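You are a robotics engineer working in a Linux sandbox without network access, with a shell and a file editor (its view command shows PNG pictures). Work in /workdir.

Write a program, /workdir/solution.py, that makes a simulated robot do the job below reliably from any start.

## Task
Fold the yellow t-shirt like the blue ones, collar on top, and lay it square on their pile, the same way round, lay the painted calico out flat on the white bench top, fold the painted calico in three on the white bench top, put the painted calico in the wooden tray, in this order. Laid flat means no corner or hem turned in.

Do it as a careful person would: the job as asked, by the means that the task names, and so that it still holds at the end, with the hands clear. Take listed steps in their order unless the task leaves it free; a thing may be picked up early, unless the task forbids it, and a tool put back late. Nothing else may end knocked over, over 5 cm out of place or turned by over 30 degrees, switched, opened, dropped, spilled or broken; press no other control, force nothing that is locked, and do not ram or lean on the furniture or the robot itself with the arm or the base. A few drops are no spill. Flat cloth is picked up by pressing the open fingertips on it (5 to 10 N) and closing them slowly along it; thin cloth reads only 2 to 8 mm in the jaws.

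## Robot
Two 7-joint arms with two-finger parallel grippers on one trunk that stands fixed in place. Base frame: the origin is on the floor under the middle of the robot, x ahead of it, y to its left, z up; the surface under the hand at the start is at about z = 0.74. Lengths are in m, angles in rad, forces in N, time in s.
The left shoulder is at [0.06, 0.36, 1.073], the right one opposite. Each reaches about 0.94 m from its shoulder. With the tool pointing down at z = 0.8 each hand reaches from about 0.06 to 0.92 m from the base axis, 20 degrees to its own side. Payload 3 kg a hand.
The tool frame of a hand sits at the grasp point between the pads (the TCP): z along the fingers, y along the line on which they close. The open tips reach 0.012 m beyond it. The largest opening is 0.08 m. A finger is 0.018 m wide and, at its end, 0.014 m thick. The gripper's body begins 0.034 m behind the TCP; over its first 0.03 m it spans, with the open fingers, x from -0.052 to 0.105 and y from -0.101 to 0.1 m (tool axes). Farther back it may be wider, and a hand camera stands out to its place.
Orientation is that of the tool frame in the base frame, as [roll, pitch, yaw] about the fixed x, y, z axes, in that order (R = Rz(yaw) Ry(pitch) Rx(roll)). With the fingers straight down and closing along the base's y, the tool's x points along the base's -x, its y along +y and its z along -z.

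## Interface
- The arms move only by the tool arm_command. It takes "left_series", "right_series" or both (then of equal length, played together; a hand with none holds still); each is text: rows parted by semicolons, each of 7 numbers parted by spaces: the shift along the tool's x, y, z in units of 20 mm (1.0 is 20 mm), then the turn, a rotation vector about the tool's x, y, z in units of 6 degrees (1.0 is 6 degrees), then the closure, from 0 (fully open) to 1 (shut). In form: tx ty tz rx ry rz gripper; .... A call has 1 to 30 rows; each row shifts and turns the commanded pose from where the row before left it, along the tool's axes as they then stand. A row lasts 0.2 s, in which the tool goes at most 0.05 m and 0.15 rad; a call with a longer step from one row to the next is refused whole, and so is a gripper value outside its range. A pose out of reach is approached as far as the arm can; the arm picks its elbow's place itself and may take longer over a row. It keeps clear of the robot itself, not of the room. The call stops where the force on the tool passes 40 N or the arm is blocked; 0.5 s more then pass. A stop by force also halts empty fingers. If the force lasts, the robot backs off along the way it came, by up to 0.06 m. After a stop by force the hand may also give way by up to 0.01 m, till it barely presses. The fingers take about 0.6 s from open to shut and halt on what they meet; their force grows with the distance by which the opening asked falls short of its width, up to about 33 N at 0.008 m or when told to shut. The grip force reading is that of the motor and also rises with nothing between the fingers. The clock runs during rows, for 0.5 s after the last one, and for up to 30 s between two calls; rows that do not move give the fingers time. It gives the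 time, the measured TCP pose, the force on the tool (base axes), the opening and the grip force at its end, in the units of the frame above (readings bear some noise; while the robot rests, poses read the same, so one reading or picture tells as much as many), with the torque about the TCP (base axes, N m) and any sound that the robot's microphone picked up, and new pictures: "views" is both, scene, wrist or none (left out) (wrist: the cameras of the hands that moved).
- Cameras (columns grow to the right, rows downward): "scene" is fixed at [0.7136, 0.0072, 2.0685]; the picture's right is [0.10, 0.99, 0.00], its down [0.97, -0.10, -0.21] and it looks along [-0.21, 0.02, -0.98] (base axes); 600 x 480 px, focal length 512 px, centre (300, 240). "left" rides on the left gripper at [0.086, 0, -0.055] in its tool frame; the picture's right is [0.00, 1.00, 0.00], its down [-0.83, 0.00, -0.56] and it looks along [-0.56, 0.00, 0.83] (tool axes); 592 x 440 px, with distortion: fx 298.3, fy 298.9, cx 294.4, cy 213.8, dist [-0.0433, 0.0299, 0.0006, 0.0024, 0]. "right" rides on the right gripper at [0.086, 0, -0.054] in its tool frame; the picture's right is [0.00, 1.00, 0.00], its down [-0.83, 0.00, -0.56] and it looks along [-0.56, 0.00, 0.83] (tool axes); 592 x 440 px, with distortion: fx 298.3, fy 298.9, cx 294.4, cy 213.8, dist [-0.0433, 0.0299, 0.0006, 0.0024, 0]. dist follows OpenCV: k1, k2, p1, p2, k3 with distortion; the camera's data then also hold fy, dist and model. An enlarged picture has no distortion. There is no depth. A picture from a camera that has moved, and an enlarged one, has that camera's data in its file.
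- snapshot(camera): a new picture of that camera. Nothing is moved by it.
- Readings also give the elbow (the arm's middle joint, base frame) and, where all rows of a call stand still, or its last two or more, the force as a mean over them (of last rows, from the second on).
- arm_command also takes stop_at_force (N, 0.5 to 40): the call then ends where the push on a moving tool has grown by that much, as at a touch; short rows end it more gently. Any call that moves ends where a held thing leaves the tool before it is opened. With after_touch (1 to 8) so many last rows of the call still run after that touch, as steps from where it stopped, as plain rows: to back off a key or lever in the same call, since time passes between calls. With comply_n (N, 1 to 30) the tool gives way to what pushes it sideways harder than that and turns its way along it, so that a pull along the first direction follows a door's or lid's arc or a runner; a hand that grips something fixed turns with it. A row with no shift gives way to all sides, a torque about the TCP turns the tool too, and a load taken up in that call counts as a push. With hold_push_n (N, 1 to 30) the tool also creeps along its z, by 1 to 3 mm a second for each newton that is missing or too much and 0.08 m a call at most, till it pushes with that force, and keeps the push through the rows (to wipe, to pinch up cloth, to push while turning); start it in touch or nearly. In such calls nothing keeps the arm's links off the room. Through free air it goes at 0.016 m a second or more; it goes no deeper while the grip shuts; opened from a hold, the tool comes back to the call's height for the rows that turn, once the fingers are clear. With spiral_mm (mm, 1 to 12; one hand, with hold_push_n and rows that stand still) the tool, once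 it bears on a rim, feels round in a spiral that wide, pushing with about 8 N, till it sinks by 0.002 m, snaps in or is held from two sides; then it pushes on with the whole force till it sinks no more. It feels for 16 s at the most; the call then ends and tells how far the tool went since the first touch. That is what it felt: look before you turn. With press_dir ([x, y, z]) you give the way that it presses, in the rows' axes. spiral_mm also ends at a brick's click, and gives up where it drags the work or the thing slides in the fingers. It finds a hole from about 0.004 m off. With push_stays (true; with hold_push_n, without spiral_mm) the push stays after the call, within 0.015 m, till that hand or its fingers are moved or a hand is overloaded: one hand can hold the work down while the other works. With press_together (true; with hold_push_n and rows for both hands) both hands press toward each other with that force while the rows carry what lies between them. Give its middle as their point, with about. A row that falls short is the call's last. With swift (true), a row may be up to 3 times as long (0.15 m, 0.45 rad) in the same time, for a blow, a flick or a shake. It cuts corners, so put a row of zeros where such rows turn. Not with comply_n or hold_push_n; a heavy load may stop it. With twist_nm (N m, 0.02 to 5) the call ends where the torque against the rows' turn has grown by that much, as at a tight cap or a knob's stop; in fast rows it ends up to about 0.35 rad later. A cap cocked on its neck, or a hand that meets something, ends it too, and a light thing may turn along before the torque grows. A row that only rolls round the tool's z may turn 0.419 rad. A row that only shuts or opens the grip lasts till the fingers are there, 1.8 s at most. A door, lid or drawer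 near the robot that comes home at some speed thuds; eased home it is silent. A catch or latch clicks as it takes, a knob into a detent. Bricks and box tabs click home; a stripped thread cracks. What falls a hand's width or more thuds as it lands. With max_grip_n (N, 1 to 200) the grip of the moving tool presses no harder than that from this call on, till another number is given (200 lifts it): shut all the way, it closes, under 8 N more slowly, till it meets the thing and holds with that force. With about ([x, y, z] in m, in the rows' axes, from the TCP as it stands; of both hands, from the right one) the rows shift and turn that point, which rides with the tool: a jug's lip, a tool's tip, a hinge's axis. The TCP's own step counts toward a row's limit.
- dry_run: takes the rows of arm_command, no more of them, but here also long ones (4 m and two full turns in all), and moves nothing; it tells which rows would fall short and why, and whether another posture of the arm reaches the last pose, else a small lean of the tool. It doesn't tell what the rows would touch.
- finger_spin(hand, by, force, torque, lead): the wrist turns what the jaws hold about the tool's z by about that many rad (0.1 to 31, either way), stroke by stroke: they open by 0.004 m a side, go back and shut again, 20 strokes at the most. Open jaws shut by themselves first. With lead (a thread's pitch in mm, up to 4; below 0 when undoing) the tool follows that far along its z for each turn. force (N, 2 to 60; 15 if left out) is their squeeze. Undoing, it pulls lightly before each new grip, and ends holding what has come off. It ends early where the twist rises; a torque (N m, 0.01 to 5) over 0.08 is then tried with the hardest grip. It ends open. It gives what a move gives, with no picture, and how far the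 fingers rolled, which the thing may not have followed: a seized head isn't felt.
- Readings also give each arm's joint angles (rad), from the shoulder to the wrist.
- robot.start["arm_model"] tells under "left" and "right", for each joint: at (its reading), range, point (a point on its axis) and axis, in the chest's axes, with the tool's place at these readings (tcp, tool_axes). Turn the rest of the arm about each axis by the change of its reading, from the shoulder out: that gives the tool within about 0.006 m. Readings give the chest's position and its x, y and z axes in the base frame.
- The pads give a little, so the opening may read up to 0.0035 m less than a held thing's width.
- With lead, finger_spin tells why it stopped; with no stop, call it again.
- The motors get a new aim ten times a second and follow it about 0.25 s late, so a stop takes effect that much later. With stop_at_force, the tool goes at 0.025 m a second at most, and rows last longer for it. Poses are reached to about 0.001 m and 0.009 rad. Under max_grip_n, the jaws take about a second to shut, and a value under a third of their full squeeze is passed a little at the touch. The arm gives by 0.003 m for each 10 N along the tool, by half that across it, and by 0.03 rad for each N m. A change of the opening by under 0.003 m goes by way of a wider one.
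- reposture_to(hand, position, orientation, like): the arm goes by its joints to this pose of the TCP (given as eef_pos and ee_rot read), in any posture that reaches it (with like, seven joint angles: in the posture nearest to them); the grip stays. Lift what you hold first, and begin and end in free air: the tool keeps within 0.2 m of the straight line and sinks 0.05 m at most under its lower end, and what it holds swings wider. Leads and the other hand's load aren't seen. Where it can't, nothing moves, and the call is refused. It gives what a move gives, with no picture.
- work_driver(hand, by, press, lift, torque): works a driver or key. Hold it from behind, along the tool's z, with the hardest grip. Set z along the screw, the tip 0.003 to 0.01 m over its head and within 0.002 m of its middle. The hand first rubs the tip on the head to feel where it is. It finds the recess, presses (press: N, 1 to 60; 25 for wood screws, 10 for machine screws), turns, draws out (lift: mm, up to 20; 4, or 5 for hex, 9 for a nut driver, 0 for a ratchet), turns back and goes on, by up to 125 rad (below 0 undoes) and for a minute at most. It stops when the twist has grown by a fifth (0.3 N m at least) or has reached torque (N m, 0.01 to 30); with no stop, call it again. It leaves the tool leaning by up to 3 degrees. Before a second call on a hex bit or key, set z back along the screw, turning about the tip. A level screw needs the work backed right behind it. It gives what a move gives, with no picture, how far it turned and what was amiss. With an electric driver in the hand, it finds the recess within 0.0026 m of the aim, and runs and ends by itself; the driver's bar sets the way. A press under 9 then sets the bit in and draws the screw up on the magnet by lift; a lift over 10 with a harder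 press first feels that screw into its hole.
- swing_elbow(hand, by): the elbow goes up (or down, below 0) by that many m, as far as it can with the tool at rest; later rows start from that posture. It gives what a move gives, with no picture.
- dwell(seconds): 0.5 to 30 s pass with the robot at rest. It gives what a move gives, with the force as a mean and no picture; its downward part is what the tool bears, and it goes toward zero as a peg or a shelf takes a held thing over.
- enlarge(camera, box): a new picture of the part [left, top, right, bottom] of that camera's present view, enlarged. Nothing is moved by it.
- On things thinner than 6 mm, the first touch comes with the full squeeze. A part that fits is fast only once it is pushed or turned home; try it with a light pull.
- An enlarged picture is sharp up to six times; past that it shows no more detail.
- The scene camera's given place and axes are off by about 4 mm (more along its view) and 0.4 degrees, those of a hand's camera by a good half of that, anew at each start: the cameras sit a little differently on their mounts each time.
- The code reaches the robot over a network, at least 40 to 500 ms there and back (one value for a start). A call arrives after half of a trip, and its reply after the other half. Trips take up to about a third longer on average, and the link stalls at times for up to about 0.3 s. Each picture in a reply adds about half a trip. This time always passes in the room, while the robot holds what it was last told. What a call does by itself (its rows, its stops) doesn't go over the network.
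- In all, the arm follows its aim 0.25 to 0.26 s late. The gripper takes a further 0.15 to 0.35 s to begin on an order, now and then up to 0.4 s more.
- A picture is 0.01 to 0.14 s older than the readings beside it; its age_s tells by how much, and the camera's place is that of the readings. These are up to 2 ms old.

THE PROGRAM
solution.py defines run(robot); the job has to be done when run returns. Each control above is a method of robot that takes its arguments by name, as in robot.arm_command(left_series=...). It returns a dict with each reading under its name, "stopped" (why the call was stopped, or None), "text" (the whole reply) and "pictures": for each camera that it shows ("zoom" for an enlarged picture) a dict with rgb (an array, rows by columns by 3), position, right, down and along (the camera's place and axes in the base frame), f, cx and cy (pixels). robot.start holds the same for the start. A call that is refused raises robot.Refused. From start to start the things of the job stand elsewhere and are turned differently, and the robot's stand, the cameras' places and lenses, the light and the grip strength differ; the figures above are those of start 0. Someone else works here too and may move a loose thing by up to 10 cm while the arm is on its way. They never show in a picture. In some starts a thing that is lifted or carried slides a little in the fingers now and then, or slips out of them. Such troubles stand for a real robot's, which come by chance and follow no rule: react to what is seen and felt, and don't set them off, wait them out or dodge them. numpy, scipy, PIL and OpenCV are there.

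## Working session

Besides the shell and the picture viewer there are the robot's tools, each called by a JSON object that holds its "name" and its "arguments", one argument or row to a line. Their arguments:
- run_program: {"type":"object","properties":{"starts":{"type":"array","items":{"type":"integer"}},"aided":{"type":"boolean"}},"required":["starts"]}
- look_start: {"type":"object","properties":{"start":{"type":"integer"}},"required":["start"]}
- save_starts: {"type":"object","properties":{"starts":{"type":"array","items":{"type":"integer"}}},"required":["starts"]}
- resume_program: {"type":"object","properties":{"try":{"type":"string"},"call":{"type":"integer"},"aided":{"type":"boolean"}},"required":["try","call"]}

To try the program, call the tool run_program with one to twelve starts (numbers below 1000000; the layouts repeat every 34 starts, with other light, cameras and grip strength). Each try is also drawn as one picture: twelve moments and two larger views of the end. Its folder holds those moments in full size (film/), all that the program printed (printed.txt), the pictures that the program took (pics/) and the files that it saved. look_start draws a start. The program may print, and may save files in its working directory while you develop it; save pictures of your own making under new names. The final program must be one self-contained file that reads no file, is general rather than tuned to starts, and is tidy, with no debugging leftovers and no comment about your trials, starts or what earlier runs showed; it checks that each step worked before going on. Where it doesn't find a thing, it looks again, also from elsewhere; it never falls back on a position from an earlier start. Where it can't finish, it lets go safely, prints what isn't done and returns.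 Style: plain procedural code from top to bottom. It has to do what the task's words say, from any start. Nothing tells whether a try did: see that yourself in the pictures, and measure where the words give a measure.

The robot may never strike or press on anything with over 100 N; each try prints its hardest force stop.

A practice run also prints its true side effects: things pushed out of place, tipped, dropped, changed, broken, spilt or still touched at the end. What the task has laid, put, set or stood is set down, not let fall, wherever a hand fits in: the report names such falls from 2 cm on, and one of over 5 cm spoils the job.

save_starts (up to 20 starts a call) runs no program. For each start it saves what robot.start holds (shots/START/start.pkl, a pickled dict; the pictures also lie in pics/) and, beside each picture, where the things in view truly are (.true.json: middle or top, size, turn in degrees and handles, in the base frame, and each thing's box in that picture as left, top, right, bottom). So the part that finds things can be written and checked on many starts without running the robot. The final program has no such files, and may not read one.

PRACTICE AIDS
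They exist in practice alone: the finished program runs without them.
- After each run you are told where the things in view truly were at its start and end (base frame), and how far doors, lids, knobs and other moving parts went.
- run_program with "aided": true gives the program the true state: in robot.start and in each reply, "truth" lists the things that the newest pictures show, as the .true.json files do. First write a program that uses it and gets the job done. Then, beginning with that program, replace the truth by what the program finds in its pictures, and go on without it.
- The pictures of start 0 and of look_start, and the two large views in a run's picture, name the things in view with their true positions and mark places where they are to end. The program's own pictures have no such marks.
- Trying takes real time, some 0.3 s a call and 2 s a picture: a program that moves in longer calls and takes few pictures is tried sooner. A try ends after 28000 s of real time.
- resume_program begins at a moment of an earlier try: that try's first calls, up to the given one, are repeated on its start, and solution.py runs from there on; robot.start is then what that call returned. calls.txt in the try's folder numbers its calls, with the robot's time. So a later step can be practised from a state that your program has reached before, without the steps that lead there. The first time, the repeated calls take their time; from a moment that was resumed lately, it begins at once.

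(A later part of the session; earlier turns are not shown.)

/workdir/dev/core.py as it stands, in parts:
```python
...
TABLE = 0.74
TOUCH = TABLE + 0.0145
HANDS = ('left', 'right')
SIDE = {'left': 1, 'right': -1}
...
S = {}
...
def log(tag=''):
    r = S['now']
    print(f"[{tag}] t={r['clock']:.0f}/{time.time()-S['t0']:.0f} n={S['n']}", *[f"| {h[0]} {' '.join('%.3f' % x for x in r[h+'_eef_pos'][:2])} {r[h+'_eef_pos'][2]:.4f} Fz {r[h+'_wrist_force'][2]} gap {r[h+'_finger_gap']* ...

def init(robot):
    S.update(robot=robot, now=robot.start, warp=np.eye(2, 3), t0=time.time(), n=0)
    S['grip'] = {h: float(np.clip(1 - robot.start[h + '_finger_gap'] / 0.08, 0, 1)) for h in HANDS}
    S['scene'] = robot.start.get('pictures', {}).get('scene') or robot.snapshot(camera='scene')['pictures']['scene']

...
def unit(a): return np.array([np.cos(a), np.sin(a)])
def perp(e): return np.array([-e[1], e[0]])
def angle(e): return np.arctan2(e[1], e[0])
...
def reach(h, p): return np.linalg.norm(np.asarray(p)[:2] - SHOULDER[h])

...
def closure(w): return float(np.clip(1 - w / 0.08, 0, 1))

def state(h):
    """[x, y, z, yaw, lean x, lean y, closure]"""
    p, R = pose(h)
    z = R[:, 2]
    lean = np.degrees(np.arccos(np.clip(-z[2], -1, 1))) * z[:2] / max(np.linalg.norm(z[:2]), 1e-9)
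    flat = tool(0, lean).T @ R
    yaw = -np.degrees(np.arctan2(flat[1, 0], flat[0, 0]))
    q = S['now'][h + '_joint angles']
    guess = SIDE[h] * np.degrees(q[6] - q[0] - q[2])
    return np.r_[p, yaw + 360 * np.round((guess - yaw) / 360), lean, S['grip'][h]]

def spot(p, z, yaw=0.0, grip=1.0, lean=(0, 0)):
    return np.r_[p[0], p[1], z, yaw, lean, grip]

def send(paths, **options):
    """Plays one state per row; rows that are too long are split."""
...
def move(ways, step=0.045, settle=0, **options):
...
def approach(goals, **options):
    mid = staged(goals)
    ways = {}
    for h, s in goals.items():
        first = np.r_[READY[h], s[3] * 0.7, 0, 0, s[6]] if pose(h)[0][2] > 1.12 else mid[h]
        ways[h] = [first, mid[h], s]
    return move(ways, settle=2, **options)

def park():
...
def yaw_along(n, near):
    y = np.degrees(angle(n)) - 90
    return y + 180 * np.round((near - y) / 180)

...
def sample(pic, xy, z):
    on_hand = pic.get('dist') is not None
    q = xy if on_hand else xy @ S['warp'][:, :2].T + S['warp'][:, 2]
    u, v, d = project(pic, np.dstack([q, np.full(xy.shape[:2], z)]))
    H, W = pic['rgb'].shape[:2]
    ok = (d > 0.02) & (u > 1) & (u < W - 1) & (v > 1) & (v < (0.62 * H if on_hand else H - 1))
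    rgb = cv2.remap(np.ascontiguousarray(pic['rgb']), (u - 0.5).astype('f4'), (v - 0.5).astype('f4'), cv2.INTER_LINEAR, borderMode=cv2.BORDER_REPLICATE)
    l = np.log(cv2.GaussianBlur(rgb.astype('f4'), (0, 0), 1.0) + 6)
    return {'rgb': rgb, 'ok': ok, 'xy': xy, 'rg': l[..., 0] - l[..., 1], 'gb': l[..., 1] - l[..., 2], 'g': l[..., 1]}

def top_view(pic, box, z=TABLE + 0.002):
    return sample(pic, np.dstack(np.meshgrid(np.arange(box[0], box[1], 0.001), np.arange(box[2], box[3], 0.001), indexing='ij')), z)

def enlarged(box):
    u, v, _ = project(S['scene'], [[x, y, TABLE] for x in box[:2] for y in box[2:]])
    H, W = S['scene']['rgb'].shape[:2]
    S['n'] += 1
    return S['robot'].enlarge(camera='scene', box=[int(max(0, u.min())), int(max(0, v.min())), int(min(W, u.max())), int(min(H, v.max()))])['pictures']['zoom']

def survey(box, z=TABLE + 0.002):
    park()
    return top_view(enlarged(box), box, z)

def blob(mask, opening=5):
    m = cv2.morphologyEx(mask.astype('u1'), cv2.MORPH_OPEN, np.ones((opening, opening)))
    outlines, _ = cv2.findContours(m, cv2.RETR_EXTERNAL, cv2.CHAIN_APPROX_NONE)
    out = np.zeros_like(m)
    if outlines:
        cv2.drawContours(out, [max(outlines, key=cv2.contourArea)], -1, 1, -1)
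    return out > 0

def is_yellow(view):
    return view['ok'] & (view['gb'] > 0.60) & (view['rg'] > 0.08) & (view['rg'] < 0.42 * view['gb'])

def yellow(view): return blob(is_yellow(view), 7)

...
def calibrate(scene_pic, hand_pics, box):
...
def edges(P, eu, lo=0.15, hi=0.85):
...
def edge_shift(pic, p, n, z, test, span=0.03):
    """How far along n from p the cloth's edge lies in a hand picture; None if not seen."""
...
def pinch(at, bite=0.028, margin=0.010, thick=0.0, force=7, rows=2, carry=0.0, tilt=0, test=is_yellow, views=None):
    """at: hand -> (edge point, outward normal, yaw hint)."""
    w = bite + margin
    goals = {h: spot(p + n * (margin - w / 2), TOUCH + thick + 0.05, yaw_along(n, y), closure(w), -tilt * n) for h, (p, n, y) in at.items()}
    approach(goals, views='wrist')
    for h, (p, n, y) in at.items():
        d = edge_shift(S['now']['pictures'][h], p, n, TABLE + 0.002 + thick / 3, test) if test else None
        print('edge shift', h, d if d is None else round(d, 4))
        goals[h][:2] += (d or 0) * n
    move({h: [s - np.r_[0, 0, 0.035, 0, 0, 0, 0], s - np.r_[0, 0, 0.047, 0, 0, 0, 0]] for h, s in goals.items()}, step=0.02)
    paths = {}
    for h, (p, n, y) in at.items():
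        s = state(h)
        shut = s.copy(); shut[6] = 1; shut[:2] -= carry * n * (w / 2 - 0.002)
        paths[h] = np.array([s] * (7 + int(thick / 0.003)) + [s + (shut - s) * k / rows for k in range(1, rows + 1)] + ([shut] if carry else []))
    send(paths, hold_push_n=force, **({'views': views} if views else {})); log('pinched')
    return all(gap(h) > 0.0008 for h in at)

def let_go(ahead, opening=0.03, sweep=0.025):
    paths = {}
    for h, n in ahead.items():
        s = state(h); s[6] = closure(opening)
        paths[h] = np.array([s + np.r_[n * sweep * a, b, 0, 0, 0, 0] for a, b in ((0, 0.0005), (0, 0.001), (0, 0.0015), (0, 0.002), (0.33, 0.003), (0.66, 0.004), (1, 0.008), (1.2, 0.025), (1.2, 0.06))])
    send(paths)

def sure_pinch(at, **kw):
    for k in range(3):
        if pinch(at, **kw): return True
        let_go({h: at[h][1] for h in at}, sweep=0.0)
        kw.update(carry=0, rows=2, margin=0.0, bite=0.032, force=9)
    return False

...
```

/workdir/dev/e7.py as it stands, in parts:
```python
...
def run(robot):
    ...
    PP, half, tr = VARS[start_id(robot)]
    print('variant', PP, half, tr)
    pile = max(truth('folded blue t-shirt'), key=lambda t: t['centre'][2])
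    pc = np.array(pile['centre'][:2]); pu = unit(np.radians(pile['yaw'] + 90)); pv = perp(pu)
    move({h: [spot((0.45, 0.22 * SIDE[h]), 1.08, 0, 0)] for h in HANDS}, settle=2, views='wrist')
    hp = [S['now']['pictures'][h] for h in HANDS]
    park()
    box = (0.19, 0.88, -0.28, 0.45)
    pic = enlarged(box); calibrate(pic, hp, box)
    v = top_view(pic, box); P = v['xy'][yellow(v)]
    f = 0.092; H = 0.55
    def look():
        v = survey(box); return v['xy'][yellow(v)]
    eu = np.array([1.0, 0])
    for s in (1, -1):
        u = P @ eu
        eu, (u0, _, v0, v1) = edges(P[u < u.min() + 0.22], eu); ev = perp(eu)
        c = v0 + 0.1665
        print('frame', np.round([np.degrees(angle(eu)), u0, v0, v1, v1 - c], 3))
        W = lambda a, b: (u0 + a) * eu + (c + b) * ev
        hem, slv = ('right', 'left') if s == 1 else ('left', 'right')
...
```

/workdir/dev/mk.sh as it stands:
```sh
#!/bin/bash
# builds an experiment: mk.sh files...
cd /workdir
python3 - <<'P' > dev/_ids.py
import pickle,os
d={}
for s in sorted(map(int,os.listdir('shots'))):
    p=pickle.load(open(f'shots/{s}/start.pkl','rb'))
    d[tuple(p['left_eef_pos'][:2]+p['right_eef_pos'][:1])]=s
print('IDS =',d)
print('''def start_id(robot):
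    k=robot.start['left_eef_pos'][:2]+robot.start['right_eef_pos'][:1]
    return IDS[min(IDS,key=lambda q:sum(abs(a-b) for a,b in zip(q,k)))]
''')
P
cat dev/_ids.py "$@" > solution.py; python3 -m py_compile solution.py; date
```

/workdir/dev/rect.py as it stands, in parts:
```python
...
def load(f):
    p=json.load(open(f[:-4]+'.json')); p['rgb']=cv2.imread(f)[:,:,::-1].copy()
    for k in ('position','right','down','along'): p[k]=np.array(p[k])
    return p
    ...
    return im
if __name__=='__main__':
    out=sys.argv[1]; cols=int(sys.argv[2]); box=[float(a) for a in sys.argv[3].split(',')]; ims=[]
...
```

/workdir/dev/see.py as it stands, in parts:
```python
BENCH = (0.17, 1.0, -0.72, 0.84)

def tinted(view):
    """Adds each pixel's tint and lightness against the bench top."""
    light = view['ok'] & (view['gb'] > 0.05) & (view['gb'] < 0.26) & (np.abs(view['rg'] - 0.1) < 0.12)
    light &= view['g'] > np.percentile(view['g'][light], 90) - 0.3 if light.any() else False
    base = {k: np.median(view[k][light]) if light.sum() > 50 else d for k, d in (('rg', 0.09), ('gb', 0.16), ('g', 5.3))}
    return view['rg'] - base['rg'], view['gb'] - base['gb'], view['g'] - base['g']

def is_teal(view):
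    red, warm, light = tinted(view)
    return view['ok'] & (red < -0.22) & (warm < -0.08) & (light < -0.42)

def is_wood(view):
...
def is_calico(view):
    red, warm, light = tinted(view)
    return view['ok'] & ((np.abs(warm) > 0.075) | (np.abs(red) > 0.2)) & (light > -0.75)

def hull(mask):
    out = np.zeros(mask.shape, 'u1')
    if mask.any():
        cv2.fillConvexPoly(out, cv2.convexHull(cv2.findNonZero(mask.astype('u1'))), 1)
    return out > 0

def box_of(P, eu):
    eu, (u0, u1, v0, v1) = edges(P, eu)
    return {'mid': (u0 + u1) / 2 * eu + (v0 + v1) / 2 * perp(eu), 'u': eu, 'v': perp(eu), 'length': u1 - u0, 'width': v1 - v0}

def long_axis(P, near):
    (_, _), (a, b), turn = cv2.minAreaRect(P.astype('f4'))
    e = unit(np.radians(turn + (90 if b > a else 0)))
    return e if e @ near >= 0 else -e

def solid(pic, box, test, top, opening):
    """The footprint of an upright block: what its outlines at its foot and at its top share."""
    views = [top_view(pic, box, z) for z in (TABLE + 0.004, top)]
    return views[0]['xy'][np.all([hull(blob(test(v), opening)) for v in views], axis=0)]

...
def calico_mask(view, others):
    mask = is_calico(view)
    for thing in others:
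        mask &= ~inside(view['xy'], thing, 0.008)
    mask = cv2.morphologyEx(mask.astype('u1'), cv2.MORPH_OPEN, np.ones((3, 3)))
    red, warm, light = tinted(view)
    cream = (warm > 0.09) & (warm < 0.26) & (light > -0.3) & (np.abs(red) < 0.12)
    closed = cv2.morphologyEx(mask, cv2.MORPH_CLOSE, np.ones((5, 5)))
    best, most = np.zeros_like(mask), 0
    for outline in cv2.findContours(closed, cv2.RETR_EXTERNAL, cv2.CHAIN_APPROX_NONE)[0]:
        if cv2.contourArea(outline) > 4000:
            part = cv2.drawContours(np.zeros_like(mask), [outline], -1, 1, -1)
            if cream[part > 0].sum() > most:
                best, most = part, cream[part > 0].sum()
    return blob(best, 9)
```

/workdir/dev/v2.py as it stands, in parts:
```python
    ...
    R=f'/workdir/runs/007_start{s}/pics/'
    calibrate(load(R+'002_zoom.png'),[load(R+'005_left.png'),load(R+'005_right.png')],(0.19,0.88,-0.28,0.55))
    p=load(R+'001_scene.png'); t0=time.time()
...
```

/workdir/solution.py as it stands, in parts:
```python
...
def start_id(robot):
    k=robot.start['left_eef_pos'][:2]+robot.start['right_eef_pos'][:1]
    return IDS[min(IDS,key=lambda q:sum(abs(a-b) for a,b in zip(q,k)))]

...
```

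View /tmp/a.png

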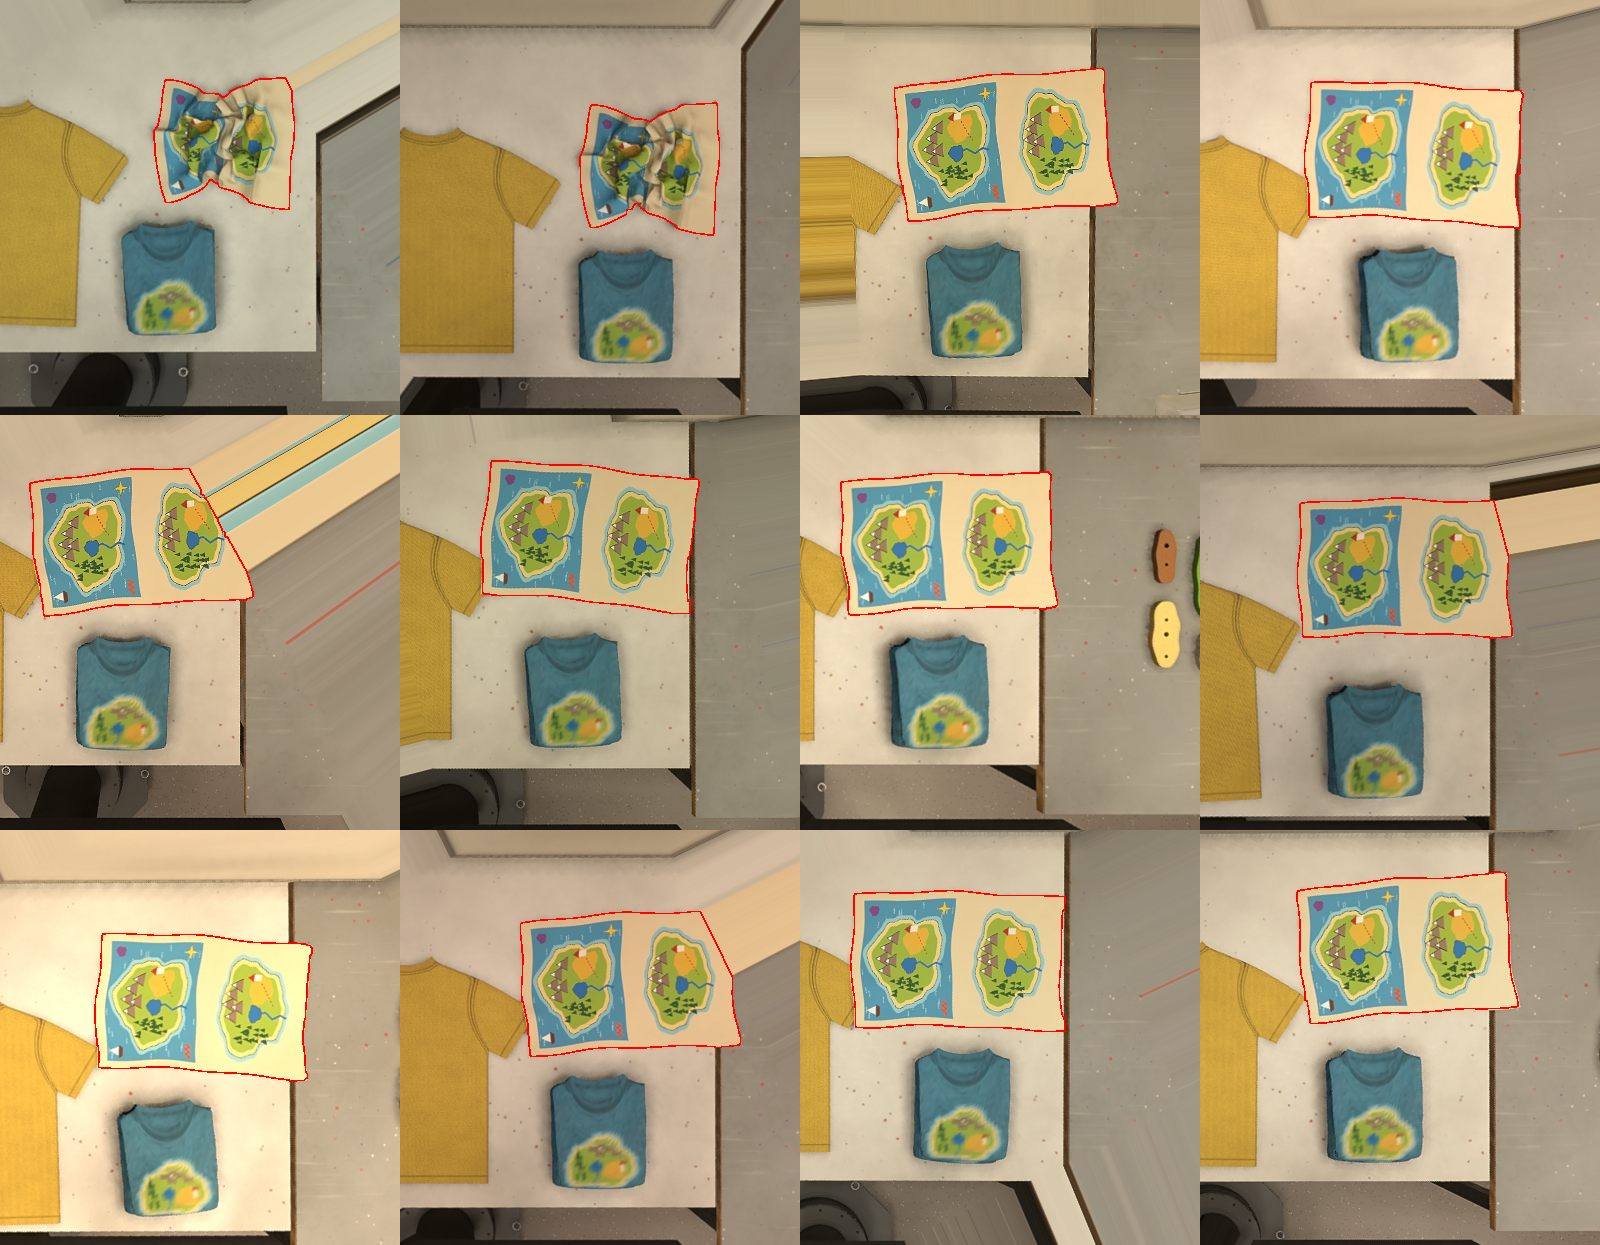

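```bash
cd /workdir && cat > /tmp/t.py <<'E'
import sys,glob,json,pickle,numpy as np,cv2
sys.path.insert(0,'/workdir/dev')
from rect import load
exec(open('/workdir/dev/core.py').read()+open('/workdir/dev/see.py').read())
print=builtins.print
S['warp']=np.eye(2,3)
for s in (1,2,4,5,7,16,20,26):
    t=json.load(open(f'/workdir/shots/{s}/pics/000_scene.true.json')); t=t['things'] if isinstance(t,dict) else t
    c=np.array([x for x in t if x['name']=='folded blue t-shirt'][0]['centre'][:2]) if any(x['name']=='folded blue t-shirt' for x in t) else None
    if c is None: continue
    v=top_view(load(f'/workdir/runs/007_start{s}/pics/001_scene.png'),BENCH,0.778)
    T=tinted(v); d=v['xy']-c
    m=(np.abs(d[...,1])<0.08)&(d[...,0]>0.01)&(d[...,0]<0.09)
    sea=(T[0]<-0.3)&(v['xy'][...,0]>c[0]+0.16)&v['ok']&(v['xy'][...,0]<0.9)
    print(s,[np.round(np.percentile(a[m],[2,50,98]),2).tolist() for a in T],'sea',[np.round(np.percentile(a[sea],[5,50,95]),2).tolist() for a in T])
E
python3 /tmp/t.py
```

```text
1 [[-0.51, -0.48, -0.43], [-0.22, -0.21, -0.19], [-0.62, -0.39, -0.33]] sea [[-0.62, -0.52, -0.32], [-0.28, -0.23, -0.02], [-0.73, -0.36, -0.13]]
2 [[-0.51, -0.48, -0.41], [-0.23, -0.21, -0.2], [-0.68, -0.45, -0.36]] sea [[-0.63, -0.53, -0.32], [-0.3, -0.23, -0.04], [-0.76, -0.37, -0.14]]
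4 [[-0.51, -0.47, -0.42], [-0.22, -0.21, -0.2], [-0.6, -0.35, -0.29]] sea [[-0.58, -0.53, -0.32], [-0.28, -0.23, 0.29], [-0.4, -0.12, 0.09]]
5 [[-0.49, -0.45, -0.41], [-0.22, -0.21, -0.19], [-0.59, -0.37, -0.29]] sea [[-0.53, -0.47, -0.32], [-0.27, -0.23, -0.14], [-0.37, -0.16, -0.0]]
7 [[-0.51, -0.48, -0.42], [-0.22, -0.21, -0.2], [-0.6, -0.35, -0.27]] sea [[-0.58, -0.53, -0.32], [-0.29, -0.24, 0.51], [-0.45, -0.16, 0.07]]
16 [[-0.49, -0.45, -0.29], [-0.22, -0.21, -0.14], [-0.59, -0.38, -0.29]] sea [[-0.53, -0.46, -0.31], [-0.26, -0.22, -0.12], [-0.4, -0.17, -0.03]]
20 [[-0.49, -0.46, -0.39], [-0.22, -0.21, -0.18], [-0.62, -0.39, -0.31]] sea [[-0.56, -0.5, -0.32], [-0.28, -0.23, -0.13], [-0.35, -0.13, 0.06]]
26 [[-0.51, -0.47, -0.31], [-0.23, -0.21, -0.16], [-0.64, -0.42, -0.33]] sea [[-0.59, -0.52, -0.32], [-0.29, -0.24, -0.13], [-0.39, -0.14, 0.05]]
```

```bash
cd /workdir && python3 - <<'E'
s=open('dev/see.py').read()
s=s.replace("""    return view['ok'] & (red < -0.22) & (warm < -0.08) & (light < -0.42)
""","""    return view['ok'] & (red < -0.22) & (warm < -0.08)
""")
s=s.replace("""def hull(mask):
    out = np.zeros(mask.shape, 'u1')
    if mask.any():
        cv2.fillConvexPoly(out, cv2.convexHull(cv2.findNonZero(mask.astype('u1'))), 1)
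    return out > 0
""","""def hull(mask, opening):
    m = cv2.morphologyEx(mask.astype('u1'), cv2.MORPH_OPEN, np.ones((opening, opening)))
    count, labels, stats, _ = cv2.connectedComponentsWithStats(m)
    out = np.zeros_like(m)
    if count > 1:
        part = labels == 1 + np.argmax(stats[1:, cv2.CC_STAT_AREA])
        cv2.fillConvexPoly(out, cv2.convexHull(cv2.findNonZero(part.astype('u1'))), 1)
    return out > 0
""")
s=s.replace("hull(blob(test(v), opening))","hull(test(v), opening)")
s=s.replace("& (light > -0.75)","& (light > -0.75)")
open('dev/see.py','w').write(s)
E
python3 dev/v2.py | cut -c1-60
```

```text
1 pile [-3. -1.] -1.4 [0.205 0.174] tray [-2. -2.] 0.0 [0.34
2 pile [-4.  0.] -1.0 [0.206 0.175] tray [ 2. -1.] 0.4 [0.34
4 pile [-2.  4.] -2.3 [0.214 0.179] tray [ 7. -0.] -0.3 [0.3
5 pile [-7.  2.] -0.6 [0.202 0.172] tray [-3.  4.] 0.1 [0.34
7 pile [1. 1.] -0.6 [0.206 0.178] tray [ 2. -3.] 0.0 [0.347 
8 pile [-6.  0.] -1.1 [0.206 0.176] tray [-6. -7.] 0.0 [0.34
16 pile [ 1. -1.] -0.4 [0.201 0.169] tray [ 4. -3.] -0.6 [0.
18 pile [-2. -1.] 0.4 [0.204 0.175] tray [-0.  0.] 0.0 [0.34
20 pile [-2.  0.] -0.6 [0.204 0.175] tray [-2. -2.] 0.1 [0.3
26 pile [-3.  1.] -0.5 [0.209 0.176] tray [-0.  3.] 0.5 [0.3
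28 pile [-3.  3.] -0.9 [0.216 0.176] tray [3. 1.] 0.0 [0.346
33 pile [-2.  2.] -0.2 [0.213 0.174] tray [-2. -1.] 0.1 [0.3
```

```bash
cd /workdir
cat > dev/e9.py <<'E'
X = np.array([1.0, 0.0]); Y = np.array([0.0, 1.0])
def turned(p, degrees):
    e = unit(np.radians(degrees))
    return p[0] * e + p[1] * perp(e)

def shove(at, pivot, legs, thick=0.004, force=4, opening=0.06, level=0.0):
    """legs: (shift, turn) from the start"""
    marks = np.array([[0, 0, 0]] + [np.r_[s, t] for s, t in legs], float)
    far = max(np.linalg.norm(p - pivot) for p, _ in at.values())
    steps = []
    for a, b in zip(marks, marks[1:]):
        n = int(np.ceil(max((np.linalg.norm((b - a)[:2]) + far * np.radians(abs(b - a)[2])) / 0.018, abs(b - a)[2] / 7.5, 2)))
        steps += [a + (b - a) * k / n for k in range(1, n + 1)]
    goals = {h: spot(p, TOUCH + level + thick + 0.04, y, closure(opening)) for h, (p, y) in at.items()}
    approach(goals)
    move({h: [s - np.r_[0, 0, 0.038, 0, 0, 0, 0]] for h, s in goals.items()}, step=0.02)
    paths = {}
    for h, (p, y) in at.items():
        s = state(h)
        paths[h] = np.array([s] * (6 + int(thick / 0.003)) + [np.r_[pivot + m[:2] + turned(p - pivot, m[2]), s[2], y + m[2], s[4:]] for m in steps])
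    send(paths, hold_push_n=force); log('shoved')

def fold_over(at, n, crease, land, height=0.55, rows=14):
    paths, ahead = {}, {}
    for h in at:
        s = state(h); d = s[:2] @ n - crease - 0.016
        ahead[h] = at[h][1] - 2 * (at[h][1] @ n) * n
        y1 = yaw_along(ahead[h], s[3])
        paths[h] = np.array([spot(s[:2] - n * (d - 0.003) * (1 - np.cos(t)), s[2] + 0.002 + (TOUCH + land - s[2]) * t / np.pi + height * d * np.sin(t), s[3] + (y1 - s[3]) * (1 - np.cos(t)) / 2) for t in np.linspace(0, np.pi, rows + 1)[1:]])
    send(paths); log('folded')
    let_go(ahead)

def lift(hs, n, length, clear):
    send({h: np.array([spot(state(h)[:2] - n * length * 0.7 * t, state(h)[2] + (length + clear) * t, state(h)[3]) for t in np.linspace(0, 1, 13)[1:]]) for h in hs}); log('lifted')

def shirt_part(pile, V):
    box = (0.19, 0.88, -0.28, 0.56)
    def look(b=box, z=TABLE + 0.002):
        v = survey(b, z); return v['xy'][yellow(v)]
    def body(P, eu):
        u = P @ eu
        eu, (u0, _, v0, v1) = edges(P[u < u.min() + 0.22], eu)
        print('frame', np.round([np.degrees(angle(eu)), u0, v0, v1, v1 - v0 - 0.1665], 3))
        return eu, perp(eu), u0, v0 + 0.1665
    near = max(0.31, pile['mid'][0] - 0.115)
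    P = look(); eu = X
    W = lambda a, b: (u0 + a) * eu + (c + b) * ev
    eu, ev, u0, c = body(P, eu)
    over = reach('right', W(0.022, 0.16)) - 0.79
    if over > 0:
        shove({'right': (W(0.07, 0.0), 0), 'left': (W(0.37, 0.0), 0)}, W(0.37, 0), [(0 * X, np.degrees((over + 0.005) / 0.35))])
        P = look(); eu, ev, u0, c = body(P, eu)
    for s in (1, -1):
        ns = -0.53 * eu + 0.85 * s * ev
        at = {'right': (W(0.022, s * 0.1665), s * ev, 0), 'left': (W(0.318, s * 0.248), ns, 0)}
        sure_pinch(at)
        fold_over(at, s * ev, s * c + 0.087, 0.0065)
        P = look(); eu, ev, u0, c = body(P, eu)
        if s == 1:
            shove({'right': (W(0.09, -0.02), 0), 'left': (W(0.37, -0.06), 0)}, W(0.33, 0), [(0.06 * Y + (near - W(0, 0)[0]) * X, -np.degrees(angle(eu)))])
            P = look(); eu, ev, u0, c = body(P, eu)
    def measure(name, P):
        b = box_of(P, X); print(name, np.round([*b['mid'], np.degrees(angle(b['u'])), b['length'], np.ptp(P @ b['u']), b['width'], np.ptp(P @ b['v'])], 3)); return b
    b = measure('strip', P)
    lane = max(0.04, pile['mid'][1] + 0.26)
    if abs(b['mid'][1] - lane) > 0.06:
        shove({'right': (b['mid'] - 0.14 * b['u'], 0), 'left': (b['mid'] + 0.14 * b['u'], 0)}, b['mid'], [((lane - b['mid'][1]) * Y, -np.degrees(angle(b['u'])))], thick=0.006)
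        P = look(); b = measure('strip', P)
    ends = lambda b, s: {h: (b['mid'] + s * b['u'] * b['length'] / 2 + SIDE[h] * 0.068 * b['v'], s * b['u'], -90 * SIDE[h]) for h in HANDS}
    at = ends(b, -1)
    sure_pinch(at, thick=0.004)
    fold_over(at, -b['u'], 0.226 - (P @ b['u']).max(), 0.016, 0.6, 18)
    b = measure('packet', look())
    shove({'right': (b['mid'], -45)}, b['mid'], [(np.array([0.52, lane]) - b['mid'], 184 - np.degrees(angle(b['u'])))], thick=0.012, opening=0.08)
    b = measure('spun', look())
    at = ends(b, 1)
    sure_pinch(at, thick=0.012, bite=V['bite'], views='wrist')
    lift(HANDS, b['u'], 0.21, 0.06)
    pc, pu, pv = pile['mid'] + (0.003 + V['beyond']) * pile['u'], pile['u'], pile['v']
    def over(h, a, z):
        p = pc + a * pu + SIDE[h] * 0.068 * pv
        lean = (0, -np.interp(reach(h, pc + 0.12 * pu), [0.7, 0.88], [8, 25])) if h == 'left' else (-np.interp(reach(h, p), [0.19, 0.32], [30, 0]), 0)
        return spot(p, z, yaw_along(pu, -90 * SIDE[h]), 1, lean)
    move({h: [over(h, 0.125, 1.02)] for h in HANDS}, step=0.03, settle=3, views='scene'); log('over')
    end = 0.808 + np.interp(-over('right', -0.088, 1)[4], [10, 30], [0, 0.008])
    send({h: np.array([over(h, 0.125 - 0.213 * t, end + (0.995 - end) * (1 - t ** V['pw'])) for t in np.linspace(0, 1, 18)]) for h in HANDS}, views='wrist'); log('draped')
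    paths = {}
    for h in HANDS:
        s = state(h); s[6] = closure(V['open'])
        out = np.r_[0.6 * pu * (h == 'right') * (-s[4] / 30), 1, 0, 0, 0, 0]
        paths[h] = np.array([s] * 4 + [s + out * z + np.r_[-pu * V['sweep'] * min(1, z / 0.01), 0, 0, 0, 0, 0] for z in (0.004, 0.008, 0.02, 0.05, 0.09)])
    send(paths); log('released')
    pbox = (pile['mid'][0] - 0.19, pile['mid'][0] + 0.22, pile['mid'][1] - 0.19, pile['mid'][1] + 0.19)
    print('pile', np.round([*pile['mid'], np.degrees(angle(pu))], 3))
    b = measure('laid', look(pbox, 0.79))
    shove({'right': (b['mid'], 0)}, b['mid'], [(pile['mid'] - b['mid'], np.degrees(angle(pu) - angle(b['u'])))], thick=0.014, level=0.042, opening=0.08, force=3)
    b = measure('squared', look(pbox, 0.79))

def calico_part(pile, tray, V):
    v = survey((0.19, 0.88, -0.28, 0.56)); P = v['xy'][yellow(v)]
    sure_pinch({'left': (P.mean(0) + 0.02 * Y + 0.03 * X, Y, 0)}, test=None)
    move({'left': [spot(P.mean(0) + 0.06 * Y, 1.08), spot((0.80, tray['mid'][1]), 1.08, 0, 1, (15, 0)), spot((0.80, tray['mid'][1]), 0.80, 0, 1, (15, 0)), spot((0.80, tray['mid'][1]), 0.81, 0, 0, (15, 0))]}, settle=3)
    heap = {'mid': np.array([0.85, tray['mid'][1] + 0.05]), 'u': X, 'v': Y, 'length': 0.3, 'width': 0.3}
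    def look(name, box=(0.22, 0.92, -0.30, 0.56), e=Y):
        v = survey(box); m = calico_mask(v, [pile, tray, heap]); P = v['xy'][m]
        b = box_of(P, e)
        b['corner'] = {(i, j): P[np.argmax(P @ (i * b['u'] + j * b['v']))] for i in (1, -1) for j in (1, -1)}
        print(name, np.round([*b['mid'], np.degrees(angle(b['u'])), b['length'], np.ptp(P @ b['u']), b['width'], np.ptp(P @ b['v'])], 3), len(P)); return b
    b = look('calico', (0.4, 1.0, -0.72, 0.1))
    goal = np.array([max(0.34, pile['mid'][0] - 0.09) + 0.133, max(0.05, pile['mid'][1] + 0.095 + 0.24)])
    p = b['mid'] + V['first'][0] * b['length'] * b['u'] + V['first'][1] * b['v']
    dy = min(goal[1] - b['mid'][1], -0.36 + np.sqrt(0.79 ** 2 - (p[0] - 0.06) ** 2) - p[1])
    shove({'right': (p, 0)}, p, [(dy * Y, 90 - np.degrees(angle(b['u'])))], thick=0.0 if b['length'] > 0.4 else 0.01)
    b = look('pulled', (0.3, 1.0, -0.5, 0.4))
    def bring(b, hands, turn=0):
        d = goal - b['mid']; t = 90 - np.degrees(angle(b['u']))
        at = {'left': (b['mid'], 0)} if hands == 1 else {h: (b['mid'] + SIDE[h] * max(0.115, 0.36 * b['length']) * b['u'] + 0.05 * b['v'], -90 * SIDE[h]) for h in HANDS}
        shove(at, b['mid'], [(d[1] * Y, t), (d, t + turn)], thick=0.0 if b['length'] > 0.4 else 0.006)
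    if V['how'] == 'spin':
        goal = np.array([goal[0] + 0.08, goal[1]])
        bring(b, 1, -90); b = look('brought', e=X)
    else:
        bring(b, V['hands']); b = look('brought')
    def stretch(pairs):
        nonlocal b
        for l, r in pairs:
            ps = {h: b['corner'][k] - 0.03 * k[0] * b['u'] - (0.045 * k[1] * b['v']) if k[1] else (b['corner'][k[0], 1] + b['corner'][k[0], -1]) / 2 - 0.03 * k[0] * b['u'] for h, k in (('left', l), ('right', r))}
            full = np.hypot(0.417 - 0.06, (0.267 - 0.09) * (l[1] != r[1]))
            d = ps['left'] - ps['right']; e = d / np.linalg.norm(d); more = (full + 0.012 - np.linalg.norm(d)) / 2
            goals = {h: spot(ps[h], TOUCH + 0.045, yaw_along(b['v'], -90 * SIDE[h]), closure(0.03)) for h in HANDS}
            approach(goals); move({h: [s - np.r_[0, 0, 0.04, 0, 0, 0, 0]] for h, s in goals.items()}, step=0.02)
            send({h: np.array([state(h)] * 7 + [state(h) + np.r_[SIDE[h] * e * more * t, 0, 0, 0, 0, 0] for t in np.linspace(0, 1, 9)]) for h in HANDS}, hold_push_n=4); log('stretched')
            b = look('stretched')
    if V['how'] == 'sides': stretch([((1, 1), (-1, 1)), ((1, -1), (-1, -1))])
    if V['how'] == 'middle': stretch([((1, 0), (-1, 0)), ((1, -1), (-1, 1))])
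    test = lambda view: view['gb'] > S['bench_gb'] + 0.075
    S['bench_gb'] = np.median([np.median(top_view(p, (0.3, 0.45, -0.2, 0.35))['gb'].clip(0.1, 0.2)[top_view(p, (0.3, 0.45, -0.2, 0.35))['gb'] < 0.25]) for p in S['hp']])
    if V['how'] == 'lift':
        at = {h: (b['corner'][SIDE[h], 1] - 0.025 * SIDE[h] * b['u'], b['v'], -90 * SIDE[h]) for h in HANDS}
        sure_pinch(at, test=test, views='wrist')
        tops = {h: spot(goal + 0.15 * X + SIDE[h] * 0.184 * Y, 1.02, -90 * SIDE[h]) for h in HANDS}
        move({h: [np.r_[state(h)[:2] + 0.1 * X, 1.02, state(h)[3:]], tops[h]] for h in HANDS}, step=0.025, settle=3, views='scene'); log('hung')
        send({h: np.array([spot(goal + (0.15 - 0.265 * t) * X + SIDE[h] * 0.184 * Y, 0.758 + 0.24 * (1 - t ** 1.2), -90 * SIDE[h]) for t in np.linspace(0, 1, 18)]) for h in HANDS})
        let_go({h: -X for h in HANDS}); b = look('draped')
    for s, width in ((1, 0.137), (-1, None)):
        along = V['how'] == 'spin'
        at = {}
        for j in (1, -1):
            h = ('left' if j == 1 else 'right') if along else ('right' if j == 1 else 'left')
            at[h] = (b['corner'][s, j] - j * 0.017 * b['v'], s * b['u'], -90 * SIDE[h] if along else 0)
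        print('apart', np.linalg.norm(at['left'][0] - at['right'][0]))
        if np.linalg.norm(at['left'][0] - at['right'][0]) < 0.215: return
        sure_pinch(at, test=test, views='wrist', **V['pinch'])
        fold_over(at, s * b['u'], s * b['mid'] @ b['u'] + b['length'] / 2 - (width or b['length'] / 2 - 0.002), 0.004)
        b = look('flap', e=X if along else Y)
    n = -b['u'] if along else b['v']
    if along: n = b['v']
    sure_pinch({'left': (b['mid'] + n * b['width'] / 2, n, 0 if along else -90)}, test=test, thick=0.003, views='wrist', **V['pinch'])
    tu = tray['u']; ty = yaw_along(tu, -90); L = 0.25
    def over(a, z, lean):
        p = tray['mid'] + a * tu
        return spot(p, z, ty, 1, (lean - np.interp(reach('left', p), [0.19, 0.30], [25, 0])) * tu)
    lift(['left'], n, L, 0.05)
    move({'left': [over(0.135, 1.05, 35)]}, step=0.03, settle=3, views='both'); log('over')
    send({'left': np.array([over(0.135 - 0.25 * t, 0.765 + 0.245 * (1 - t ** V['pw']), 35 * max(0, 1 - 2 * t)) for t in np.linspace(0, 1, 20)])}, views='wrist'); log('in tray')
    let_go({'left': -tu}, sweep=0.012)
    park(); enlarged((tray['mid'][0] - 0.22, tray['mid'][0] + 0.22, tray['mid'][1] - 0.18, tray['mid'][1] + 0.18))

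SH = lambda **k: dict(dict(bite=0.034, beyond=0.0, pw=1.4, open=0.04, sweep=0.0), **k)
CA = lambda **k: dict(dict(first=(0.38, 0.04), hands=2, how='flat', pinch={}, pw=1.2), **k)
VARS = {0: SH(), 13: SH(beyond=0.05, sweep=0.015), 19: SH(bite=0.028, pw=1.1, sweep=0.015), 7: SH(open=0.06), 20: SH(pw=1.1, bite=0.040), 28: SH(sweep=0.02, open=0.03),
        4: CA(), 18: CA(first=(0, 0), hands=1, pinch=dict(bite=0.022, margin=0.008)), 33: CA(first=(0.25, 0.08), how='spin'),
        1: CA(how='sides', pw=1.5), 2: CA(how='middle', first=(0, 0), hands=1), 25: CA(how='lift')}
def run(robot):
    init(robot)
    V = VARS[start_id(robot)]; print(V)
    move({h: [spot((0.45, 0.22 * SIDE[h]), 1.08, 0, 0)] for h in HANDS}, settle=2, views='wrist')
    S['hp'] = [S['now']['pictures'][h] for h in HANDS]
    park()
    box = (0.19, 0.88, -0.28, 0.56)
    calibrate(enlarged(box), S['hp'], box)
    pic = robot.snapshot(camera='scene')['pictures']['scene']
    pile = box_of(solid(pic, BENCH, is_teal, 0.778, 7), X)
    P = solid(pic, BENCH, is_wood, 0.765, 15); tray = box_of(P, long_axis(P, X))
    if 'how' in V: calico_part(pile, tray, V)
    else: shirt_part(pile, V)
    log('end')
E
dev/mk.sh dev/core.py dev/see.py dev/e9.py; python3 -m pyflakes solution.py 2>/dev/null | head
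```

```text
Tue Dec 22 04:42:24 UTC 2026
```

```bash
cd /workdir && python3 - <<'E'
s=open('dev/e9.py').read()
a=s.index("    test = lambda view: view['gb']"); b=s.index("    if V['how'] == 'lift':")
s=s[:a]+"    test = is_calico\n"+s[b:]
s=s.replace("ty = yaw_along(tu, -90)","ty = yaw_along(tu, 90 if along else -90)")
open('dev/e9.py','w').write(s)
E
cat > dev/mock.py <<'E'
import sys,pickle,numpy as np,traceback,os
sys.path.insert(0,'/workdir/dev')
from rect import load
from scipy.spatial.transform import Rotation as Ro
class Mock:
    class Refused(Exception): pass
    def __init__(s,start,pics):
        s.start=pickle.load(open(f'/workdir/shots/{start}/start.pkl','rb')); s.r=dict(s.start); s.R=f'/workdir/runs/007_start{pics}/pics/'
        s.yaw={'left':0,'right':0}; s.rows=0
    def reply(s,**p): return dict(s.r,stopped=None,text='',pictures=p)
    def arm_command(s,views=None,**k):
        n=0
        for h in ('left','right'):
            if h+'_series' not in k: continue
            rows=np.array([[float(x) for x in r.split()] for r in k[h+'_series'].split(';')]); assert np.isfinite(rows).all() and len(rows)<=30
            n=len(rows)
            p=np.array(s.r[h+'_eef_pos']); R=Ro.from_euler('xyz',s.r[h+'_ee_rot']).as_matrix()
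            for r in rows:
                assert np.linalg.norm(r[:3])*.02<=.05 and np.linalg.norm(r[3:6])*6<=8.59,(h,r)
                p=p+R@r[:3]*.02; R=R@Ro.from_rotvec(np.radians(r[3:6]*6)).as_matrix(); s.yaw[h]-=np.radians(r[5]*6)
            s.r[h+'_eef_pos']=list(p); s.r[h+'_ee_rot']=list(Ro.from_matrix(R).as_euler('xyz'))
            s.r[h+'_finger_gap']=max(0.003,0.08*(1-rows[-1,6])); s.r[h+'_joint angles']=[0]*6+[s.yaw[h]*(1 if h=='left' else -1)]
        s.r['clock']+=n*.2+.7
        return s.reply(left=load(s.R+'005_left.png'),right=load(s.R+'005_right.png'),scene=load(s.R+'001_scene.png'))
    def enlarge(s,camera,box):
        assert box[2]>box[0] and box[3]>box[1]
        return s.reply(zoom=load(s.R+'001_scene.png'))
    def snapshot(s,camera): return s.reply(**{camera:load(s.R+{'scene':'001_scene.png','left':'005_left.png','right':'005_right.png'}[camera])})
    def dwell(s,seconds): return s.reply()
    def reposture_to(s,**k): return s.reply()
if __name__=='__main__':
    os.makedirs('/tmp/mock',exist_ok=True); os.chdir('/tmp/mock')
    for a in sys.argv[1:]:
        st,pc=(a.split(':')*2)[:2]
        if os.path.exists('log.txt'): os.remove('log.txt')
        g={}; exec(compile(open('/workdir/solution.py').read().replace('v = survey(box); m = calico','v = survey(BENCH); v["ok"]&=~yellow(v); m = calico'),'solution.py','exec'),g)
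        m=Mock(st,pc)
        try: g['run'](m); print(a,'ok',round(m.r['clock']))
        except Exception: traceback.print_exc()
E
dev/mk.sh dev/core.py dev/see.py dev/e9.py; python3 dev/mock.py 7 0:2 4 18 33 1 2 25:1; cut -c1-140 /tmp/mock/log.txt | tail -22
python3 - <<'E'
import sys,glob,numpy as np,cv2
for cam in ('left','right','scene'):
    out=[]
    for s in range(34):
        im=cv2.imread(f'/workdir/shots/{s}/pics/000_{cam}.png')[:,:,::-1].astype('f4'); im=cv2.blur(im,(3,3)); l=np.log(im+6)
        gb=l[...,1]-l[...,2]; rg=l[...,0]-l[...,1]; m=(gb>0.08)&(gb<0.25)&(im[...,1]>140)&(im.max(-1)<250)
        h,e=np.histogram(gb[m],np.arange(0.08,0.25,0.005)); out.append(round(float(e[h.argmax()]),3))
    print(cam,min(out),max(out),out)
E
```

```text
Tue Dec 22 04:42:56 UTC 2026
7 ok 184
0:2 ok 147
4 ok 143
18 ok 127
33 ok 127
1 ok 102
2 ok 104
25:1 ok 97
{'first': (0.38, 0.04), 'hands': 2, 'how': 'lift', 'pinch': {}, 'pw': 1.2}
edge shift left None
[pinched] t=14/1 n=7 | l 0.607 0.097 0.7575 Fz -0.5 gap 3.0 gf 0
calico [ 0.719 -0.37  87.287  0.268  0.28   0.216  0.262] 59724
[shoved] t=39/1 n=14 | r 0.684 0.124 0.7665 Fz 0.0 gap 60.0 gf 0
pulled [ 0.719 -0.37  87.287  0.268  0.28   0.216  0.262] 59724
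[shoved] t=63/1 n=20 | l 0.443 0.187 0.7625 Fz -0.5 gap 60.0 gf 0 | r 0.443 -0.043 0.7625 Fz 0.0 gap 60.0 gf 0
brought [ 0.719 -0.37  87.287  0.268  0.28   0.216  0.262] 59724
edge shift left None
edge shift right 0.0015
[pinched] t=77/2 n=25 | l 0.605 -0.277 0.7575 Fz -0.5 gap 3.0 gf 0 | r 0.591 -0.471 0.7575 Fz 0.0 gap 3.0 gf 0
[hung] t=86/2 n=27 | l 0.643 0.256 1.0200 Fz -0.5 gap 3.0 gf 0 | r 0.643 -0.112 1.0200 Fz 0.0 gap 3.0 gf 0
draped [ 0.719 -0.37  87.287  0.268  0.28   0.216  0.262] 59724
apart 0.2090390034013492
[end] t=97/2 n=31
left 0.11 0.225 [0.165, 0.165, 0.14, 0.135, 0.18, 0.205, 0.125, 0.135, 0.175, 0.135, 0.16, 0.11, 0.135, 0.16, 0.17, 0.16, 0.175, 0.155, 0.14, 0.165, 0.16, 0.15, 0.145, 0.135, 0.14, 0.155, 0.175, 0.225, 0.16, 0.145, 0.155, 0.155, 0.19, 0.2]
right 0.1 0.195 [0.14, 0.195, 0.14, 0.16, 0.16, 0.165, 0.15, 0.19, 0.195, 0.115, 0.16, 0.1, 0.145, 0.18, 0.165, 0.165, 0.18, 0.16, 0.14, 0.145, 0.18, 0.105, 0.14, 0.115, 0.165, 0.145, 0.16, 0.18, 0.115, 0.125, 0.18, 0.125, 0.175, 0.19]
scene 0.12 0.24 [0.165, 0.125, 0.13, 0.2, 0.24, 0.19, 0.15, 0.225, 0.215, 0.14, 0.215, 0.215, 0.185, 0.215, 0.155, 0.23, 0.21, 0.185, 0.135, 0.185, 0.24, 0.12, 0.19, 0.175, 0.145, 0.235, 0.2, 0.22, 0.195, 0.185, 0.145, 0.175, 0.15, 0.195]
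```

```bash
cd /workdir && python3 - <<'E'
s=open('dev/core.py').read()
s=s.replace("""    return {'rgb': rgb, 'ok': ok, 'xy': xy, 'rg': l[..., 0] - l[..., 1], 'gb': l[..., 1] - l[..., 2], 'g': l[..., 1]}
""","""    white = S['white'].get(camera_of(pic), (0.09, 0.16))
    return {'rgb': rgb, 'ok': ok, 'xy': xy, 'red': l[..., 0] - l[..., 1] - white[0], 'warm': l[..., 1] - l[..., 2] - white[1], 'light': l[..., 1]}

def camera_of(pic):
    return pic.get('camera', 'scene')

def balance(pic, box):
    view = top_view(pic, box)
    plain = view['ok'] & (np.abs(view['warm']) < 0.12) & (np.abs(view['red']) < 0.15)
    if plain.sum() > 2000:
        plain &= view['light'] > np.percentile(view['light'][plain], 90) - 0.3
        S['white'][camera_of(pic)] = np.add(S['white'].get(camera_of(pic), (0.09, 0.16)), [np.median(view[k][plain]) for k in ('red', 'warm')])

def hand_picture(h):
    return dict(S['now']['pictures'][h], camera=h)
""")
s=s.replace("S.update(robot=robot, now=robot.start,","S.update(robot=robot, white={}, now=robot.start,")
s=s.replace("return view['ok'] & (view['gb'] > 0.60) & (view['rg'] > 0.08) & (view['rg'] < 0.42 * view['gb'])","return view['ok'] & (view['warm'] > 0.44) & (view['red'] > -0.01) & (view['red'] < 0.42 * view['warm'] - 0.023)")
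s=s.replace("edge_shift(S['now']['pictures'][h],","edge_shift(hand_picture(h),")
open('dev/core.py','w').write(s)
s=open('dev/see.py').read()
a=s.index("def tinted"); b=s.index("def is_teal")
s=s[:a]+'''def tinted(view):
    plain = view['ok'] & (np.abs(view['warm']) < 0.06) & (np.abs(view['red']) < 0.1)
    level = np.percentile(view['light'][plain], 75) if plain.sum() > 20 else np.median(view['light'])
    return view['red'], view['warm'], view['light'] - level

'''+s[b:]
s=s.replace("& (light > -0.75)","& (light > -0.95)").replace("(light > -0.3) &","(light > -0.45) &")
open('dev/see.py','w').write(s)
s=open('dev/e9.py').read()
s=s.replace("S['hp'] = [S['now']['pictures'][h] for h in HANDS]","S['hp'] = [hand_picture(h) for h in HANDS]")
s=s.replace("    calibrate(enlarged(box), S['hp'], box)\n","""    pic = enlarged(box)
    for p in S['hp'] + [pic]: balance(p, (0.33, 0.85, -0.25, 0.45))
    print(S['white'])
    calibrate(pic, S['hp'], box)
""")
open('dev/e9.py','w').write(s)
s=open('dev/v2.py').read()
s=s.replace("    calibrate(","    S['white']={};S['warp']=np.eye(2,3);balance(load(R+'002_zoom.png'),(0.33,0.85,-0.25,0.45))\n    calibrate(")
open('dev/v2.py','w').write(s)
E
python3 dev/v2.py; dev/mk.sh dev/core.py dev/see.py dev/e9.py; python3 dev/mock.py 7 4 33 1 25:1
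```

```text
1 pile [-3. -1.] -1.4 [0.205 0.174] tray [-2. -3.] 0.2 [0.345 0.205] cal [0.267 0.218] 60028 0.5
2 pile [-3.  0.] -0.9 [0.207 0.175] tray [ 2. -1.] 0.2 [0.348 0.208] cal [0.268 0.217] 60171 0.5
4 pile [-2.  4.] -2.3 [0.214 0.179] tray [ 7. -0.] -0.4 [0.346 0.206] cal [0.417 0.267] 113028 0.5
5 pile [-7.  1.] -0.4 [0.204 0.172] tray [-3.  4.] 0.1 [0.343 0.205] cal [0.425 0.269] 114953 0.5
7 pile [1. 1.] -0.6 [0.206 0.178] tray [ 2. -3.] 0.0 [0.347 0.205] cal [0.374 0.277] 102164 0.5
8 pile [-7.  0.] -1.0 [0.207 0.176] tray [-6. -7.] 0.0 [0.343 0.203] cal [0.416 0.265] 111384 0.5
16 pile [ 1. -1.] -0.4 [0.201 0.169] tray [ 4. -3.] -0.6 [0.345 0.207] cal [0.417 0.266] 111853 0.5
18 pile [-1. -1.] 0.2 [0.204 0.175] tray [0. 0.] 0.0 [0.348 0.208] cal [0.416 0.266] 111229 0.5
20 pile [-2.  0.] -0.6 [0.204 0.175] tray [-2. -2.] 0.0 [0.346 0.206] cal [0.417 0.266] 112411 0.4
26 pile [-3.  1.] -0.4 [0.21  0.176] tray [-1.  3.] 0.5 [0.349 0.208] cal [0.415 0.267] 109055 0.4
28 pile [-3.  3.] -0.9 [0.216 0.176] tray [3. 1.] 0.0 [0.346 0.206] cal [0.417 0.266] 112320 0.5
33 pile [-2.  2.] -0.2 [0.213 0.174] tray [-2. -1.] 0.1 [0.343 0.206] cal [0.417 0.265] 112029 0.4
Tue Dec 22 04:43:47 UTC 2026
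7 ok 184
4 ok 143
33 ok 127
1 ok 102
25:1 ok 97
```

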